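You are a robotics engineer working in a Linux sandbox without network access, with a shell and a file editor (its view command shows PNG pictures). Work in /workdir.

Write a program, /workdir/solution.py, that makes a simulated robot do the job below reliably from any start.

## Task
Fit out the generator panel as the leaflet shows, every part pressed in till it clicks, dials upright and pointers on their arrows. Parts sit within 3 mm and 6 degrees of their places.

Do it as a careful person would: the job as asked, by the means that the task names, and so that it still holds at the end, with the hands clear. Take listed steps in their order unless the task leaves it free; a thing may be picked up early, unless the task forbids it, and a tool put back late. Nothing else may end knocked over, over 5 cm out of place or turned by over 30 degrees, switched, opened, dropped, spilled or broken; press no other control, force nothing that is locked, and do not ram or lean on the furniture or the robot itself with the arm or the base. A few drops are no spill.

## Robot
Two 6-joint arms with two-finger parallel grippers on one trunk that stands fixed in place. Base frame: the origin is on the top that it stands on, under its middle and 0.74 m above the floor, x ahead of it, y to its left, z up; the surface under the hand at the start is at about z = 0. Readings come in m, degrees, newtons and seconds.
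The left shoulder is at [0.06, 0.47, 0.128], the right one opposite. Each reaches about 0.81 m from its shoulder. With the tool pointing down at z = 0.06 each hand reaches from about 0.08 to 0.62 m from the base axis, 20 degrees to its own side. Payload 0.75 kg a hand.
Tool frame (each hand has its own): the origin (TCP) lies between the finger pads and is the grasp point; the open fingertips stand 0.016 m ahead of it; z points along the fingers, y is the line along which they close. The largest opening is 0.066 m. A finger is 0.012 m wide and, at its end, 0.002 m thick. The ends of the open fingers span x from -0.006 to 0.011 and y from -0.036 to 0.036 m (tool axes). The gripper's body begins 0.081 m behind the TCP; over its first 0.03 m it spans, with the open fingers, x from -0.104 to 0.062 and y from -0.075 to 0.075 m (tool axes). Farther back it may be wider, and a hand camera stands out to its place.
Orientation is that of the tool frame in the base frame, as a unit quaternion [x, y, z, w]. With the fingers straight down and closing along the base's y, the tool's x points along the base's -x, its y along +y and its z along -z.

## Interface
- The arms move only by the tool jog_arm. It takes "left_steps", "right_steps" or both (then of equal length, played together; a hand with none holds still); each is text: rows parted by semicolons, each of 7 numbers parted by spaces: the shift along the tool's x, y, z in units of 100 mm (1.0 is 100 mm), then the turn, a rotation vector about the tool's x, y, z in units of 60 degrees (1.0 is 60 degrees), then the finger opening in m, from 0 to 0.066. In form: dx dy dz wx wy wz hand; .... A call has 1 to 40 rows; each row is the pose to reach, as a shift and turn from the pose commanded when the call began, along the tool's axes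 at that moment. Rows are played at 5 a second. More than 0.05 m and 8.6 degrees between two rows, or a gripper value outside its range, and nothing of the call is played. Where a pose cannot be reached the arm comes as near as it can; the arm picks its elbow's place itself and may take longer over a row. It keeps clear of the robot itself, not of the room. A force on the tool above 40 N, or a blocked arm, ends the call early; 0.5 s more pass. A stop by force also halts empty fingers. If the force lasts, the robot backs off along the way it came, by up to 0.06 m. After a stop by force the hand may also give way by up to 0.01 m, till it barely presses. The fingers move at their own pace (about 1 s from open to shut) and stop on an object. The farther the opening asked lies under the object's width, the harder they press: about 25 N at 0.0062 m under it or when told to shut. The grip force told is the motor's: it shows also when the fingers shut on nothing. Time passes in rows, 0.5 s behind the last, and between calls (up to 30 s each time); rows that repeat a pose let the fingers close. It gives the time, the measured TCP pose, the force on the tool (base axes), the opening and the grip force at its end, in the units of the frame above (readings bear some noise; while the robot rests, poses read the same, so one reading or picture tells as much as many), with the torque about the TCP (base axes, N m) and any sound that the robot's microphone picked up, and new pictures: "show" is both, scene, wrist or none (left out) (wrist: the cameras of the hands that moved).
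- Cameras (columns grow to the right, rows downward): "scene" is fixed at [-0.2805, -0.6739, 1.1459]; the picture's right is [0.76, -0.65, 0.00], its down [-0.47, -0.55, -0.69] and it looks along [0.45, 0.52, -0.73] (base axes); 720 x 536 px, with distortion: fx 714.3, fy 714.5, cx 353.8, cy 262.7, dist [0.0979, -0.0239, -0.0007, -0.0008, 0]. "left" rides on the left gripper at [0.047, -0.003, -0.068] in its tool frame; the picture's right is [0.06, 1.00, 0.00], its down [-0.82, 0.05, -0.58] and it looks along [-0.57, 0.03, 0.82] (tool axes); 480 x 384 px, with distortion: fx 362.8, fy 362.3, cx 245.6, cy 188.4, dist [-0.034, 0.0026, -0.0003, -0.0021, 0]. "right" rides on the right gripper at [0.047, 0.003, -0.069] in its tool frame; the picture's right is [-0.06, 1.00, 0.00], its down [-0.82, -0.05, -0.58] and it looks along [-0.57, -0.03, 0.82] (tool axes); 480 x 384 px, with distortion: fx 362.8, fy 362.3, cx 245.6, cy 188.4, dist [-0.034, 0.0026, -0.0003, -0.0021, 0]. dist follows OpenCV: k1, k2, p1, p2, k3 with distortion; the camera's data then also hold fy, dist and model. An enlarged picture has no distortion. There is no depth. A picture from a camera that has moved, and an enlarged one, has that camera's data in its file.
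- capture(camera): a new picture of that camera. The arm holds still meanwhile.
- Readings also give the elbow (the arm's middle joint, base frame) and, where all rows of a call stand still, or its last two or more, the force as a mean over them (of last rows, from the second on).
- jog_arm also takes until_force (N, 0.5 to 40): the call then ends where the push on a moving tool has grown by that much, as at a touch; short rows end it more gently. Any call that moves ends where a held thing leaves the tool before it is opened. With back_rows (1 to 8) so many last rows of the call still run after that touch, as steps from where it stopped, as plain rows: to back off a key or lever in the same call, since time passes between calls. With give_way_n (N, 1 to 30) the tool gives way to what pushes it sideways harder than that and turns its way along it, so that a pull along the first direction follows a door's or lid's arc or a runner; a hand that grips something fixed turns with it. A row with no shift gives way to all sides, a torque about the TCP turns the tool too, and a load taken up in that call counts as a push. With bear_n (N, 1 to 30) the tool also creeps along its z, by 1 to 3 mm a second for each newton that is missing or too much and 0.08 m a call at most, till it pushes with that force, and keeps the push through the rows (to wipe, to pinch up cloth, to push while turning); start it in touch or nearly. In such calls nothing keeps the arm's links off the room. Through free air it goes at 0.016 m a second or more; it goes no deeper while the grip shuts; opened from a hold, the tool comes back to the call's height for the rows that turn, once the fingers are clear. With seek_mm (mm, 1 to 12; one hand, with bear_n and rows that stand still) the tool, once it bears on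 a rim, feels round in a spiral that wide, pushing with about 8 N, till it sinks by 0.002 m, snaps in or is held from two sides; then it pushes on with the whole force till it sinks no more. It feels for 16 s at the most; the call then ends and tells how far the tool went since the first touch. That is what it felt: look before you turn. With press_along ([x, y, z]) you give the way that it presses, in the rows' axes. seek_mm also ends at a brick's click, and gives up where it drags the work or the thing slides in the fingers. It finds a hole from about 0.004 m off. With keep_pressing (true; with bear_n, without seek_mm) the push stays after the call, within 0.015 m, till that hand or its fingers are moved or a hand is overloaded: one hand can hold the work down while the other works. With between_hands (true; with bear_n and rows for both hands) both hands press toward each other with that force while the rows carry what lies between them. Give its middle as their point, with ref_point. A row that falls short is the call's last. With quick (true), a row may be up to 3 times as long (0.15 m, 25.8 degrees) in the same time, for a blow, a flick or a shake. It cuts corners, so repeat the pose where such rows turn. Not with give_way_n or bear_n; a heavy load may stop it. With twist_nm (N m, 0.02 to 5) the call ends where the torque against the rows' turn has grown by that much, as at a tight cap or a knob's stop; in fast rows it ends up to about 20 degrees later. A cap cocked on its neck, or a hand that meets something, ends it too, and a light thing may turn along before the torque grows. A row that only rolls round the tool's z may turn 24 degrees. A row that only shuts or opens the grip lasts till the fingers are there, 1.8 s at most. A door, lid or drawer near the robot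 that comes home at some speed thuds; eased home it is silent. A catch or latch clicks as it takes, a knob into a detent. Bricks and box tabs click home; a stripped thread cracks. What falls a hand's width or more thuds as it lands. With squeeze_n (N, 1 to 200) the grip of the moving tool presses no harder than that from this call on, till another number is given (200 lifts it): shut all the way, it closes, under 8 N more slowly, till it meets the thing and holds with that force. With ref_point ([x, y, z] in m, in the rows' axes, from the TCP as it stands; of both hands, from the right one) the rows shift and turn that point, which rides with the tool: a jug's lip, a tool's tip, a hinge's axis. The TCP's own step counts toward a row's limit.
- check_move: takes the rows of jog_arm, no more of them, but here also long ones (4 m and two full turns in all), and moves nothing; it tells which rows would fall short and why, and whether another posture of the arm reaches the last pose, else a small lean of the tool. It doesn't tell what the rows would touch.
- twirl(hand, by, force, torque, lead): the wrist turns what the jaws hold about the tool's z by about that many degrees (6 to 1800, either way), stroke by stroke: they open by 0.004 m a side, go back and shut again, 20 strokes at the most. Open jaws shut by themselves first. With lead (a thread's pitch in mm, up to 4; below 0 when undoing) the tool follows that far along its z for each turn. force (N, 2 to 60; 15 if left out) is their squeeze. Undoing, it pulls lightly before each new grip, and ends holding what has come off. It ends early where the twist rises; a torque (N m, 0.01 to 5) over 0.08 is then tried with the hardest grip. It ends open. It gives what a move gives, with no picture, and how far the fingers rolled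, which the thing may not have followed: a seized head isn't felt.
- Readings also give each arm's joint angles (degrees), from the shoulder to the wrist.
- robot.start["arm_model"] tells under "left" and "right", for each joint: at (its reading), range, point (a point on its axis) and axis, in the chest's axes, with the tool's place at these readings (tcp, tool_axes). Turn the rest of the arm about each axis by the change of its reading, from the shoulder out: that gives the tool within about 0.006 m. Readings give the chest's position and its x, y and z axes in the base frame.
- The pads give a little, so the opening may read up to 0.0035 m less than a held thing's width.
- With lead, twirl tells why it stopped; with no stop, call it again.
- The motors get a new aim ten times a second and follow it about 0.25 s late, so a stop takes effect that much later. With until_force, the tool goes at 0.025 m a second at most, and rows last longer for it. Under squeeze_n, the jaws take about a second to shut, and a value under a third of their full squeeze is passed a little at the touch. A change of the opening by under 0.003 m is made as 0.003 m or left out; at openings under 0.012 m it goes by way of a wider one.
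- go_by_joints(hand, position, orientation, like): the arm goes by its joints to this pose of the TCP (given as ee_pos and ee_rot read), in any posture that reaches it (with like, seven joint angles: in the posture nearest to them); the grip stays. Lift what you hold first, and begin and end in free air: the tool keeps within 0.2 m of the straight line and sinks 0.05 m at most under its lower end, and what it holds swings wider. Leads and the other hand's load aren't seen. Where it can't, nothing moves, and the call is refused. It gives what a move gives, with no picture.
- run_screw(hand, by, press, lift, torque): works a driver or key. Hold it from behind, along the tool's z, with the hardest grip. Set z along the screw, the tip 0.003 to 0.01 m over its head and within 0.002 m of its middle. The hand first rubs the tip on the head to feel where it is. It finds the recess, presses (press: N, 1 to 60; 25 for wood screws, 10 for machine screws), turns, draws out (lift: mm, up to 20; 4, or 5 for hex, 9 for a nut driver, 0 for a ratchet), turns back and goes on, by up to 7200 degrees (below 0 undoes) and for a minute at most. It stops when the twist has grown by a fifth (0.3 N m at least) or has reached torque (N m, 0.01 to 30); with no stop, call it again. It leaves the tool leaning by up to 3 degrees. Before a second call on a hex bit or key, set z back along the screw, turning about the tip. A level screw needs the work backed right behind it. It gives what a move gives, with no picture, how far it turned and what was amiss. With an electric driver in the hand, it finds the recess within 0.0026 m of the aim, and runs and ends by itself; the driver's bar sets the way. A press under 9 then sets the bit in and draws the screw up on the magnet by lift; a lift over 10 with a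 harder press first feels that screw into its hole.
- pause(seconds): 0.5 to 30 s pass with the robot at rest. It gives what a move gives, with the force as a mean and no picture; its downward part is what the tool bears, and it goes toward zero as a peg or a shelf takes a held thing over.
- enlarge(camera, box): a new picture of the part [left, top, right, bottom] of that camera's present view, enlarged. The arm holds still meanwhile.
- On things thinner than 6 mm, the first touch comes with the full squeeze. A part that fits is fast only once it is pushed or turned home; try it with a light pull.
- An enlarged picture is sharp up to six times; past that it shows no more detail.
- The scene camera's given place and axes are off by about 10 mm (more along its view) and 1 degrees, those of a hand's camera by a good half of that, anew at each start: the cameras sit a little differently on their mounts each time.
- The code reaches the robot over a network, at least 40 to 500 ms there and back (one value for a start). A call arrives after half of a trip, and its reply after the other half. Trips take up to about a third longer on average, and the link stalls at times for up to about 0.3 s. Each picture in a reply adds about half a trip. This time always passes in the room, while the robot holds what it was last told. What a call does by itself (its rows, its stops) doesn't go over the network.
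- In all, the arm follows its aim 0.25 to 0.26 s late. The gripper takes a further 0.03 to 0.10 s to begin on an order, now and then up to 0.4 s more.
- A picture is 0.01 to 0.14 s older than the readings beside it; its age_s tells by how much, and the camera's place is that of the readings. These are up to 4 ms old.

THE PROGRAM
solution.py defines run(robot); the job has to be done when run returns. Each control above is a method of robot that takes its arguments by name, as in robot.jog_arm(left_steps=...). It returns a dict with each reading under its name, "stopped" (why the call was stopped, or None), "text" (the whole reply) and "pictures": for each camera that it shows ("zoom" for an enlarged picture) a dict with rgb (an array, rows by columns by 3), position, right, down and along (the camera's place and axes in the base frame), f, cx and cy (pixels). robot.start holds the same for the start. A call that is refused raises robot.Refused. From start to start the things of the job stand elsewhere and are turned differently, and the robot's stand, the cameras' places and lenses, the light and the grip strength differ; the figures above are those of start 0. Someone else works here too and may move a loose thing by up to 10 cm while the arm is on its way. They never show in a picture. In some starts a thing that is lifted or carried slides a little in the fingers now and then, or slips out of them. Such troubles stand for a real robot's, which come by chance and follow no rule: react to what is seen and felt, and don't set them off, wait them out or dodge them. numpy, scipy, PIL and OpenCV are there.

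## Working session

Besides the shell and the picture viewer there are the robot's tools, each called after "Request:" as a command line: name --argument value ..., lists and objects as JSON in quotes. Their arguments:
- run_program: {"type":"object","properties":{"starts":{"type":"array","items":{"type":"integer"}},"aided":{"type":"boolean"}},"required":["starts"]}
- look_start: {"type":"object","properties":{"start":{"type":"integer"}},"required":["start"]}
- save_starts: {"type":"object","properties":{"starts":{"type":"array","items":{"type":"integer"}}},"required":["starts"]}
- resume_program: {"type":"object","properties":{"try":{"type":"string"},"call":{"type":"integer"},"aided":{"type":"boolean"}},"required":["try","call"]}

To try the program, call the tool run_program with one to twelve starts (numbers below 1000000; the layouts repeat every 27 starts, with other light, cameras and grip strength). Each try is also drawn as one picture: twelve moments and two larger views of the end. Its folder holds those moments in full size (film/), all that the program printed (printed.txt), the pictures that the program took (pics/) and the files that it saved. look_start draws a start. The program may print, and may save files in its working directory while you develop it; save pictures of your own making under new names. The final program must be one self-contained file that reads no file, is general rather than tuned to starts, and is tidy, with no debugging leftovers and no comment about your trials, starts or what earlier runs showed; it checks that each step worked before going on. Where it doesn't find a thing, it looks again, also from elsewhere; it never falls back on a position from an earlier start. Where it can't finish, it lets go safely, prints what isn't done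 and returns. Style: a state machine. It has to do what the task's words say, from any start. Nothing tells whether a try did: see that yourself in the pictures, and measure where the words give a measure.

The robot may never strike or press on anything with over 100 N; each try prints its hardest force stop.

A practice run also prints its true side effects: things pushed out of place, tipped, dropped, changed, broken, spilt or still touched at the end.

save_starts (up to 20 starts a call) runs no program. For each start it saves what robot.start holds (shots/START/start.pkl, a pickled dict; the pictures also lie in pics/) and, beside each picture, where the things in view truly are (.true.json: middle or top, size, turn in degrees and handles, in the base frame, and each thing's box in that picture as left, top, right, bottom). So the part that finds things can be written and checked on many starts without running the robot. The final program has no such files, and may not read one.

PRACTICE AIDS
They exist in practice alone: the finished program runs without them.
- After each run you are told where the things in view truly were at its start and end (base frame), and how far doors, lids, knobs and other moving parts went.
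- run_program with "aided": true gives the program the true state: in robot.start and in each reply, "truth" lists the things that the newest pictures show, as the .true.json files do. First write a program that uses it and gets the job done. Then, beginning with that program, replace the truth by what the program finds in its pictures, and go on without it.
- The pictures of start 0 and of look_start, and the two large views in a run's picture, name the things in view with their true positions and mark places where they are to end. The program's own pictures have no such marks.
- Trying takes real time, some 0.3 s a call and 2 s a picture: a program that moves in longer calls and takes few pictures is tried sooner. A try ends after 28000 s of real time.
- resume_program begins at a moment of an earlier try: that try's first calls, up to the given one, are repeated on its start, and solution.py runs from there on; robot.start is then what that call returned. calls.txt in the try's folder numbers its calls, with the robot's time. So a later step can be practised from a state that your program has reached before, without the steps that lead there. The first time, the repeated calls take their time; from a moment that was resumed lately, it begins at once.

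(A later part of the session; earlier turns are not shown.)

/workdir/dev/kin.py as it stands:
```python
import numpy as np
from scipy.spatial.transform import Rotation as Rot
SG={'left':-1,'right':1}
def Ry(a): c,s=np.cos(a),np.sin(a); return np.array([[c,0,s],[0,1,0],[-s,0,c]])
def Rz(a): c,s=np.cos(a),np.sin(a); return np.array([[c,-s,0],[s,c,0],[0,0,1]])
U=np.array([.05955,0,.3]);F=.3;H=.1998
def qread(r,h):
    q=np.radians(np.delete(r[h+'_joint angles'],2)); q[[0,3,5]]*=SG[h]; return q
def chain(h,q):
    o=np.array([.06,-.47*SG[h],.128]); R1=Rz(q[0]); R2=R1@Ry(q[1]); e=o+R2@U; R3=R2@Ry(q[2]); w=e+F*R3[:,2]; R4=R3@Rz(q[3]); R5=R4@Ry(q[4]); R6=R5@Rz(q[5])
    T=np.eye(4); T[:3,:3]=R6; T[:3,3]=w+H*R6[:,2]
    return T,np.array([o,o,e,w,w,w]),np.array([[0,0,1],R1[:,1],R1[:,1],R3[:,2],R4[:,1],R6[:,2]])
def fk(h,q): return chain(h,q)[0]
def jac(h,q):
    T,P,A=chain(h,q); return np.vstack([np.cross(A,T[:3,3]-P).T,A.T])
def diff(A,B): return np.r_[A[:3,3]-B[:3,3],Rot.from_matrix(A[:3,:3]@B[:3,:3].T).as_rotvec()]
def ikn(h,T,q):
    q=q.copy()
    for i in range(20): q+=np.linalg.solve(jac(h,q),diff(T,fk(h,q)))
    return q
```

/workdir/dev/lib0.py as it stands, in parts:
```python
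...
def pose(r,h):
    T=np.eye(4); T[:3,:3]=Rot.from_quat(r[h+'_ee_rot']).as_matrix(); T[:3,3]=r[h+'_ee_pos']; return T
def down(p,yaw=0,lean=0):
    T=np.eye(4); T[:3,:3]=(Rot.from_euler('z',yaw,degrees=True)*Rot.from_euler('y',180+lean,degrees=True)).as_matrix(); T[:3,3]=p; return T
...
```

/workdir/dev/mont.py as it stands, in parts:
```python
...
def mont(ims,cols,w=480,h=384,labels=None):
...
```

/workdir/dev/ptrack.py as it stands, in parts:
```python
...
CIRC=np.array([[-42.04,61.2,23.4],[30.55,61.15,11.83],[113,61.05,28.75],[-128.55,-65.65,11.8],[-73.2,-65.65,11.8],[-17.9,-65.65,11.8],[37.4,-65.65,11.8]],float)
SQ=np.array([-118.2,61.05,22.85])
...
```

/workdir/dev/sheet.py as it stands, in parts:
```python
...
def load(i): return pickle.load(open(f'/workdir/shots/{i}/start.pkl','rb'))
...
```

```bash
cd /workdir
(cat dev/kin.py dev/lib0.py; cat <<'E'
def run(robot):
    h='left'; r=robot.start; log=[]; op=.066
    r=robot.go_by_joints(hand='right',position=[.3,-.45,.3],orientation=[0,1,0,0]); cmd=pose(r,h)
    def go(Ts,hold=0,tag='',step=.03,**k):
        nonlocal cmd,r
        if not isinstance(Ts,list):
            D=np.linalg.inv(cmd)@Ts; t=D[:3,3]; w=Rot.from_matrix(D[:3,:3]).as_rotvec(degrees=True)
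            n=int(max(1,np.ceil(np.linalg.norm(t)/step),np.ceil(np.linalg.norm(w)/7)))
            R=[[*(t*min(1,i/n)*10),*(w*min(1,i/n)/60),op] for i in range(1,n+1+hold)]; T=Ts
        else:
            R=[]
            for T in Ts:
                D=np.linalg.inv(cmd)@T; R.append([*D[:3,3]*10,*Rot.from_matrix(D[:3,:3]).as_rotvec(degrees=True)/60,op])
        r=robot.jog_arm(left_steps=';'.join(' '.join('%.6f'%x for x in row) for row in R),**k); cmd=T.copy(); log.append((tag,cmd,{a:b for a,b in r.items() if a!='pictures'}))
    T=down([.3,.15,.12],-50); go(T,1,'big'); q=ikn(h,T,qread(r,h))
    pics=[]
    for op in (.066,.04,.02,.005):
        go(T,5,'open'); pics.append((r['left_opening'],robot.enlarge(camera=h,box=[0,0,480,384])['pictures']['zoom'],robot.enlarge(camera=h,box=[60,40,420,328])['pictures']['zoom']))
    for j,st in ((0,.03),(2,.06),(3,.08),(4,.08)):
        q[j]+=np.radians(2); go(fk(h,q),2,'j%d big'%j)
        for i in range(10):
            q[j]+=np.radians(st); go(fk(h,q),0,'j%d small'%j)
    for i in range(10):
        T=down([.3+.0004*i,.15,.10],-50); U=T.copy(); U[:3,3]+=[.004,.004,.02]; V=T.copy(); V[:3,3]+=[.002,.002,.008]
        go([U,U,V,T,T],tag='appr')
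    rng=np.random.default_rng(0)
    for i in range(10):
        T=down([.3+rng.uniform(-.003,.003),.15+rng.uniform(-.003,.003),.10],-50); q=ikn(h,T,q); W=np.radians([.25,1.,.5,.5,.4,.25])
        go([fk(h,q+W*a*(-1)**k) for k,a in enumerate([2.4,2.1,1.8,1.5,1.2,.9,.6,0])],tag='dither')
    pickle.dump((log,pics),open('data.pkl','wb'))
E
) > solution.py
```

```text
(no output)
```

Request:
run_program --starts '[16]'

```text
start 16: the program crashed; ended at 63 s after 69 calls; force stops 0; side effects: none; picture: runs/009_start16/film.png
truly, at the start (base frame, m): generator panel middle [0.323, 0.106, 0.033], turned -90.0 degrees; square speed meter middle [0.536, 0.342, 0.02], turned 101.0 degrees; round oil gauge middle [0.451, -0.169, 0.02], turned 180.0 degrees; alarm buzzer middle [0.387, 0.399, 0.017], turned 92.0 degrees; red mushroom button middle [0.265, -0.123, 0.024], turned -86.0 degrees; panel bulb middle [0.435, 0.323, 0.007], turned -146.0 degrees; panel bulb middle [0.207, -0.099, 0.007], turned 87.0 degrees; panel bulb middle [0.148, 0.195, 0.007], turned 115.0 degrees; panel bulb middle [0.1, 0.051, 0.007], turned -15.0 degrees; white lamp lens middle [0.122, 0.101, 0.014], turned 111.0 degrees; green lamp lens middle [0.293, 0.358, 0.014], turned -30.0 degrees; orange lamp lens middle [0.337, -0.197, 0.014], turned -171.0 degrees; red lamp lens middle [0.357, 0.327, 0.014], turned 125.0 degrees; blue push button middle [0.069, -0.106, 0.013], turned 40.0 degrees; green push button middle [0.228, 0.393, 0.013], turned -28.0 degrees; red push button middle [0.147, -0.122, 0.013], turned 171.0 degrees
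truly, at the end (base frame, m): generator panel middle [0.323, 0.106, 0.033], turned -90.0 degrees; square speed meter middle [0.536, 0.342, 0.02], turned 101.0 degrees; round oil gauge middle [0.451, -0.169, 0.02], turned 180.0 degrees; alarm buzzer middle [0.387, 0.399, 0.017], turned 92.0 degrees; red mushroom button middle [0.265, -0.123, 0.024], turned -86.0 degrees; panel bulb middle [0.435, 0.323, 0.007], turned -146.0 degrees; panel bulb middle [0.207, -0.099, 0.007], turned 87.0 degrees; panel bulb middle [0.148, 0.195, 0.007], turned 115.0 degrees; panel bulb middle [0.1, 0.051, 0.007], turned -15.0 degrees; white lamp lens middle [0.122, 0.101, 0.014], turned 111.0 degrees; green lamp lens middle [0.293, 0.358, 0.014], turned -30.0 degrees; orange lamp lens middle [0.337, -0.197, 0.014], turned -171.0 degrees; red lamp lens middle [0.357, 0.327, 0.014], turned 125.0 degrees; blue push button middle [0.069, -0.106, 0.013], turned 40.0 degrees; green push button middle [0.228, 0.393, 0.013], turned -28.0 degrees; red push button middle [0.147, -0.122, 0.013], turned 171.0 degrees
Traceback (most recent call last):
  File "solution.py", line 69, in run
    go([fk(h,q+W*a*(-1)**k) for k,a in enumerate([2.4,2.1,1.8,1.5,1.2,.9,.6,0])],tag='dither')
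    ~~^^^^^^^^^^^^^^^^^^^^^^^^^^^^^^^^^^^^^^^^^^^^^^^^^^^^^^^^^^^^^^^^^^^^^^^^^^^^^^^^^^^^^^^^
  File "solution.py", line 54, in go
    r=robot.jog_arm(left_steps=';'.join(' '.join('%.6f'%x for x in row) for row in R),**k); cmd=T.copy(); log.append((tag,cmd,{a:b for a,b in r.items() if a!='pictures'}))
Refused: row 2 steps farther than a row can; nothing moved
```

```bash
cd /workdir; cat > dev/fr.py <<'E'
import sys,pickle,cv2; sys.path.insert(0,'dev')
from kin import *; from lib0 import pose; from mont import mont
np.set_printoptions(suppress=True,precision=1,linewidth=170,floatmode='fixed',sign=' ')
h='left'
log,pics=pickle.load(open(f'runs/009_start16/data.pkl','rb')); pp=None; last=None
for k,(tag,cmd,r) in enumerate(log):
    q=qread(r,h); qc=ikn(h,cmd,q); p=pose(r,h)[:3,3]
    if 'small' in tag:
        J=jac(h,q)[:3,int(tag[1])]; print('%.1f'%((p-pp)@J/np.linalg.norm(J)*1000),end=' ')
    else: print('\n%-9s'%tag,np.degrees(qc-q),'mm',(p-cmd[:3,3])*1000,end=' ')
    pp=p
g=lambda z:np.clip((z['rgb'][:,:,::-1]/255.)**.5*255,0,255).astype('u1')
cv2.imwrite('v/m.jpg',mont([g(p[1]) for p in pics],2,720,576,[p[0] for p in pics]))
E
python3 dev/fr.py
```

```text
Traceback (most recent call last):
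  File "/workdir/dev/fr.py", line 5, in <module>
    log,pics=pickle.load(open(f'runs/009_start16/data.pkl','rb')); pp=None; last=None
                         ~~~~^^^^^^^^^^^^^^^^^^^^^^^^^^^^^^^^^^^
FileNotFoundError: [Errno 2] No such file or directory: 'runs/009_start16/data.pkl'
```

View /workdir/v/m.jpg

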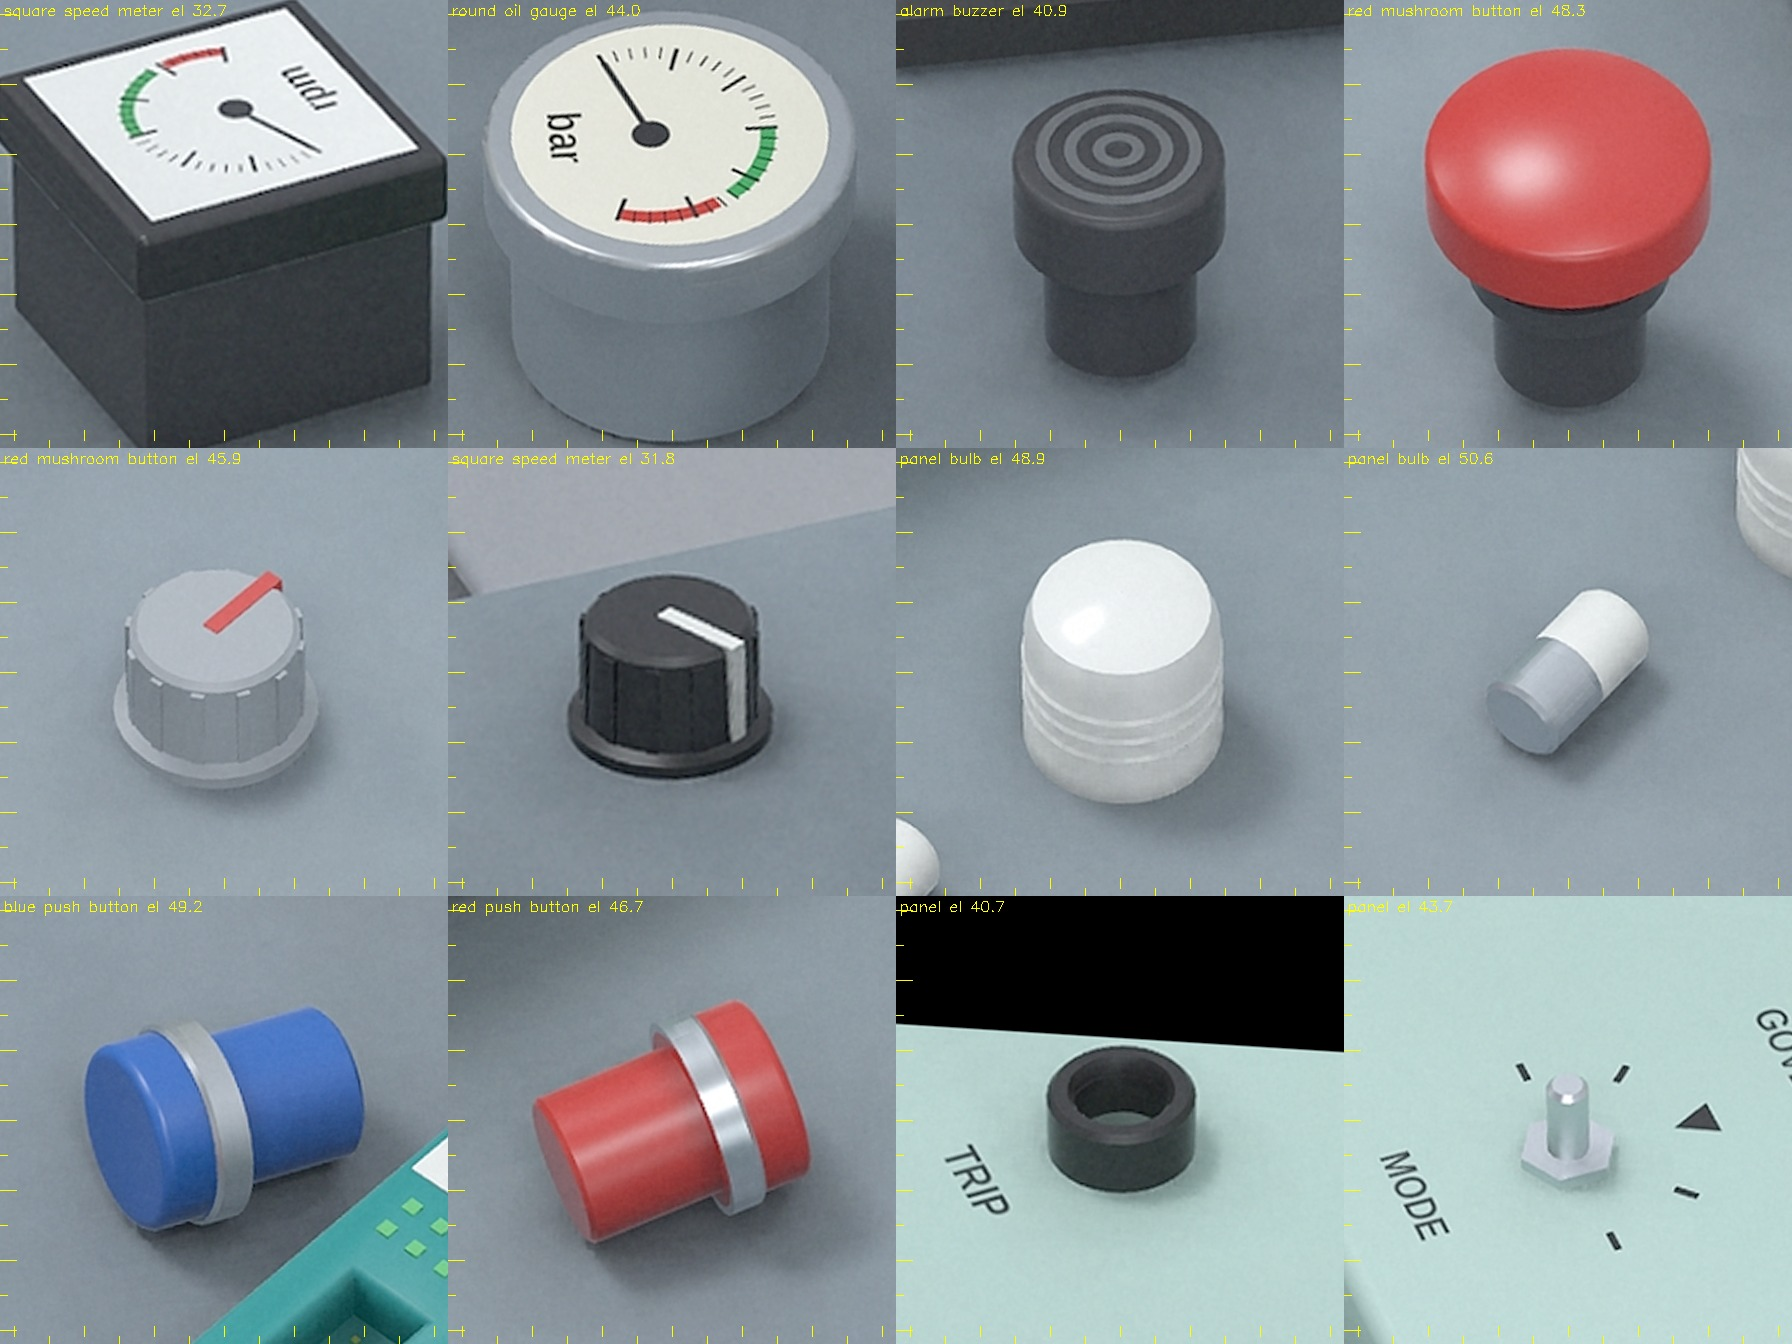

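```bash
cd /workdir; sed -i 's/W=np.radians(\[.25,1.,.5,.5,.4,.25\])/W=np.radians([.25,0,.5,.5,.4,.25])/; s/\[2.4,2.1,1.8,1.5,1.2,.9,.6,0\]/[2.2,2.,1.8,1.6,1.4,1.2,1.,.8,0]/' solution.py; sed -i 's/009_start16/010_start16/' dev/fr.py
```

```text
(no output)
```

Request:
run_program --starts '[16]'

```text
start 16: the program ran to its end; ended at 87 s after 78 calls; force stops 0; side effects: none; picture: runs/010_start16/film.png
truly, at the start (base frame, m): generator panel middle [0.323, 0.106, 0.033], turned -90.0 degrees; square speed meter middle [0.536, 0.342, 0.02], turned 101.0 degrees; round oil gauge middle [0.451, -0.169, 0.02], turned 180.0 degrees; alarm buzzer middle [0.387, 0.399, 0.017], turned 92.0 degrees; red mushroom button middle [0.265, -0.123, 0.024], turned -86.0 degrees; panel bulb middle [0.435, 0.323, 0.007], turned -146.0 degrees; panel bulb middle [0.207, -0.099, 0.007], turned 87.0 degrees; panel bulb middle [0.148, 0.195, 0.007], turned 115.0 degrees; panel bulb middle [0.1, 0.051, 0.007], turned -15.0 degrees; white lamp lens middle [0.122, 0.101, 0.014], turned 111.0 degrees; green lamp lens middle [0.293, 0.358, 0.014], turned -30.0 degrees; orange lamp lens middle [0.337, -0.197, 0.014], turned -171.0 degrees; red lamp lens middle [0.357, 0.327, 0.014], turned 125.0 degrees; blue push button middle [0.069, -0.106, 0.013], turned 40.0 degrees; green push button middle [0.228, 0.393, 0.013], turned -28.0 degrees; red push button middle [0.147, -0.122, 0.013], turned 171.0 degrees
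truly, at the end (base frame, m): generator panel middle [0.323, 0.106, 0.033], turned -90.0 degrees; square speed meter middle [0.536, 0.342, 0.02], turned 101.0 degrees; round oil gauge middle [0.451, -0.169, 0.02], turned 180.0 degrees; alarm buzzer middle [0.387, 0.399, 0.017], turned 92.0 degrees; red mushroom button middle [0.265, -0.123, 0.024], turned -86.0 degrees; panel bulb middle [0.435, 0.323, 0.007], turned -146.0 degrees; panel bulb middle [0.207, -0.099, 0.007], turned 87.0 degrees; panel bulb middle [0.148, 0.195, 0.007], turned 115.0 degrees; panel bulb middle [0.1, 0.051, 0.007], turned -15.0 degrees; white lamp lens middle [0.122, 0.101, 0.014], turned 111.0 degrees; green lamp lens middle [0.293, 0.358, 0.014], turned -30.0 degrees; orange lamp lens middle [0.337, -0.197, 0.014], turned -171.0 degrees; red lamp lens middle [0.357, 0.327, 0.014], turned 125.0 degrees; blue push button middle [0.069, -0.106, 0.013], turned 40.0 degrees; green push button middle [0.228, 0.393, 0.013], turned -28.0 degrees; red push button middle [0.147, -0.122, 0.013], turned 171.0 degrees
```

```bash
cd /workdir; python3 dev/fr.py
```

```text
big       [-0.2  0.2 -0.5 -0.5 -0.3 -0.0] mm [ 0.4  4.9 -0.4] 
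open      [-0.2  0.2 -0.4 -0.4 -0.3 -0.0] mm [ 0.5  4.3 -0.3] 
open      [-0.2  0.0 -0.2 -0.4 -0.3 -0.0] mm [ 1.1  3.2 -0.1] 
open      [-0.0  0.0 -0.1 -0.6 -0.3  0.3] mm [ 0.8  2.7 -0.2] 
open      [-0.0  0.0 -0.1 -0.6 -0.3  0.3] mm [ 0.8  2.5 -0.3] 
j0 big    [-0.0  0.0 -0.1 -0.5 -0.3  0.1] mm [ 0.5  2.2 -0.2] 0.0 0.1 -0.1 0.1 -0.1 0.1 0.1 0.9 0.0 0.2 
j2 big    [ 0.1 -0.1  0.3 -0.5 -0.2  0.1] mm [ 1.7 -0.2  1.2] 0.3 0.1 0.4 0.3 0.2 1.1 0.2 0.3 0.1 0.7 
j3 big    [ 0.1 -0.2  0.4 -0.3 -0.2  0.2] mm [ 1.2 -0.3  1.0] -0.0 0.1 0.0 0.9 0.1 -0.0 0.3 0.8 -0.0 0.3 
j4 big    [-0.0 -0.3  0.3 -0.5  0.2  0.3] mm [ 2.5 -0.6  0.0] 0.1 0.5 0.4 0.6 0.9 0.1 0.1 0.1 0.9 0.1 
appr      [-0.1  0.3  0.4 -0.6 -0.4  0.1] mm [ 2.9  1.1  3.7] 
appr      [-0.1  0.1  0.5 -0.6 -0.4  0.1] mm [ 2.9  0.6  3.4] 
appr      [-0.2  0.2  0.4 -0.6 -0.4  0.1] mm [ 3.0  1.3  3.7] 
appr      [-0.1  0.2  0.3 -0.6 -0.3  0.1] mm [ 2.2  1.3  3.0] 
appr      [-0.1  0.3  0.3 -0.5 -0.3  0.1] mm [ 2.9  1.0  3.6] 
appr      [-0.1  0.2  0.5 -0.5 -0.4  0.1] mm [ 2.9  0.5  3.7] 
appr      [-0.2  0.1  0.6 -0.5 -0.6  0.0] mm [ 3.4  0.6  4.8] 
appr      [-0.1  0.2  0.3 -0.5 -0.3  0.1] mm [ 2.7  0.8  3.3] 
appr      [-0.2  0.1  0.6 -0.5 -0.5  0.1] mm [ 3.1  0.6  3.9] 
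appr      [-0.1  0.1  0.6 -0.5 -0.5  0.2] mm [ 2.8 -0.4  4.3] 
dither    [-0.1 -0.0  0.2 -0.5 -0.0  0.1] mm [ 2.1  0.2  1.1] 
dither    [ 0.0 -0.2  0.2 -0.5 -0.3  0.2] mm [ 1.1  1.0 -0.5] 
dither    [-0.0 -0.4  0.3 -0.4 -0.2  0.3] mm [ 1.6  0.6 -1.8] 
dither    [-0.0 -0.4  0.2 -0.4 -0.3  0.3] mm [ 1.5  0.7 -1.8] 
dither    [ 0.0 -0.6  0.0 -0.4 -0.3  0.2] mm [ 0.2  1.3 -4.3] 
dither    [-0.1  0.0 -0.0 -0.4 -0.1  0.1] mm [ 1.1  1.8 -0.2] 
dither    [-0.0 -0.2  0.2 -0.4 -0.1  0.3] mm [ 1.7  0.4 -0.1] 
dither    [-0.0 -0.4  0.1 -0.4 -0.1  0.2] mm [ 1.4  0.8 -2.1] 
dither    [-0.1 -0.6  0.1 -0.3 -0.2  0.1] mm [ 0.9  1.3 -3.6] 
dither    [-0.0 -0.9  0.2 -0.4 -0.2  0.1] mm [ 0.8  1.4 -5.2] 
```

```bash
cd /workdir && ls -la . dev v | head -120 && cat dev/kin.py dev/lib0.py
```

```text
.:
total 44
drwxr-xr-x  8 agent agent 4096 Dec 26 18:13 .
drwxr-xr-x 22 root  root  4096 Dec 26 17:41 ..
drwxr-xr-x  2 agent agent 4096 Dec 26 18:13 dev
drwxr-xr-x  2 agent agent 4096 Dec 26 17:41 pics
drwxr-xr-x 15 agent agent 4096 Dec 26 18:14 runs
drwxr-xr-x 29 agent agent 4096 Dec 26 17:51 shots
-rw-r--r--  1 agent agent 4205 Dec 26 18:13 solution.py
drwxr-xr-x  3 agent agent 4096 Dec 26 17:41 start0
drwxr-xr-x  2 agent agent 4096 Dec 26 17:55 v

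dev:
total 2180
drwxr-xr-x 2 agent agent    4096 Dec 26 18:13 .
drwxr-xr-x 8 agent agent    4096 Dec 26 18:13 ..
-rw-r--r-- 1 agent agent    1874 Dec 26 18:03 ba.py
-rw-r--r-- 1 agent agent     262 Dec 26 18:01 crop.py
-rw-r--r-- 1 agent agent     741 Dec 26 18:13 fr.py
-rw-r--r-- 1 agent agent    1907 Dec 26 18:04 kfit.py
-rw-r--r-- 1 agent agent    1449 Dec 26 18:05 kfit2.py
-rw-r--r-- 1 agent agent    1036 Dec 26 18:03 kin.py
-rw-r--r-- 1 agent agent    1266 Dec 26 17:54 lib0.py
-rw-r--r-- 1 agent agent     819 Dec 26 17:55 mont.py
-rw-r--r-- 1 agent agent    1428 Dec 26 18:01 ortho.py
-rw-r--r-- 1 agent agent 2164260 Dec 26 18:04 pnp.pkl
-rw-r--r-- 1 agent agent    4744 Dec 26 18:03 ptrack.py
-rw-r--r-- 1 agent agent     656 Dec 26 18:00 rect.py
-rw-r--r-- 1 agent agent     794 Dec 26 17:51 sheet.py
-rw-r--r-- 1 agent agent    1281 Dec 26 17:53 stat.py

v:
total 4540
drwxr-xr-x 2 agent agent   4096 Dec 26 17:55 .
drwxr-xr-x 8 agent agent   4096 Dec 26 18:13 ..
-rw-r--r-- 1 agent agent  32455 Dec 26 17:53 dist.png
-rw-r--r-- 1 agent agent 986410 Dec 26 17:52 leaf.jpg
-rw-r--r-- 1 agent agent 266750 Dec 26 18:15 m.jpg
-rw-r--r-- 1 agent agent 690193 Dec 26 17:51 sheet0.jpg
-rw-r--r-- 1 agent agent 726248 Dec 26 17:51 sheet12.jpg
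-rw-r--r-- 1 agent agent 748997 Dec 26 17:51 sheet18.jpg
-rw-r--r-- 1 agent agent 408635 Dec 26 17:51 sheet24.jpg
-rw-r--r-- 1 agent agent 767861 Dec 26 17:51 sheet6.jpg
import numpy as np
from scipy.spatial.transform import Rotation as Rot
SG={'left':-1,'right':1}
def Ry(a): c,s=np.cos(a),np.sin(a); return np.array([[c,0,s],[0,1,0],[-s,0,c]])
def Rz(a): c,s=np.cos(a),np.sin(a); return np.array([[c,-s,0],[s,c,0],[0,0,1]])
U=np.array([.05955,0,.3]);F=.3;H=.1998
def qread(r,h):
    q=np.radians(np.delete(r[h+'_joint angles'],2)); q[[0,3,5]]*=SG[h]; return q
def chain(h,q):
    o=np.array([.06,-.47*SG[h],.128]); R1=Rz(q[0]); R2=R1@Ry(q[1]); e=o+R2@U; R3=R2@Ry(q[2]); w=e+F*R3[:,2]; R4=R3@Rz(q[3]); R5=R4@Ry(q[4]); R6=R5@Rz(q[5])
    T=np.eye(4); T[:3,:3]=R6; T[:3,3]=w+H*R6[:,2]
    return T,np.array([o,o,e,w,w,w]),np.array([[0,0,1],R1[:,1],R1[:,1],R3[:,2],R4[:,1],R6[:,2]])
def fk(h,q): return chain(h,q)[0]
def jac(h,q):
    T,P,A=chain(h,q); return np.vstack([np.cross(A,T[:3,3]-P).T,A.T])
def diff(A,B): return np.r_[A[:3,3]-B[:3,3],Rot.from_matrix(A[:3,:3]@B[:3,:3].T).as_rotvec()]
def ikn(h,T,q):
    q=q.copy()
    for i in range(20): q+=np.linalg.solve(jac(h,q),diff(T,fk(h,q)))
    return q
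import numpy as np, pickle, time
from scipy.spatial.transform import Rotation as Rot
def pose(r,h):
    T=np.eye(4); T[:3,:3]=Rot.from_quat(r[h+'_ee_rot']).as_matrix(); T[:3,3]=r[h+'_ee_pos']; return T
def down(p,yaw=0,lean=0):
    T=np.eye(4); T[:3,:3]=(Rot.from_euler('z',yaw,degrees=True)*Rot.from_euler('y',180+lean,degrees=True)).as_matrix(); T[:3,3]=p; return T
class A:
    def __init__(s,robot):
        s.r=robot; s.last=robot.start; s.open={'left':.066,'right':.066}; s.log=[]
    def rows(s,h,T,hold=1,step=.03,ang=7):
        D=np.linalg.inv(pose(s.last,h))@T
        t=D[:3,3]; w=Rot.from_matrix(D[:3,:3]).as_rotvec(degrees=True)
        n=int(max(1,np.ceil(np.linalg.norm(t)/step),np.ceil(np.linalg.norm(w)/ang)))
        return ';'.join(' '.join('%.5f'%x for x in [*(t*min(1,i/n)*10),*(w*min(1,i/n)/60),s.open[h]]) for i in range(1,n+1+hold))
    def go(s,h,T,hold=1,step=.03,**k):
        t0=time.time()
        r=s.r.jog_arm(**{h+'_steps':s.rows(h,T,hold,step)},**k); s.last=r
        P=pose(r,h); e=P[:3,3]-T[:3,3]; a=Rot.from_matrix(P[:3,:3]@T[:3,:3].T).as_rotvec(degrees=True)
        print(h,'t',r['time_s'],'err',np.round(e*1000,1),np.round(a,2),'F',r[h+'_ft_force'],r['stopped'],'real %.1f'%(time.time()-t0))
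        s.log.append(r); return r
```

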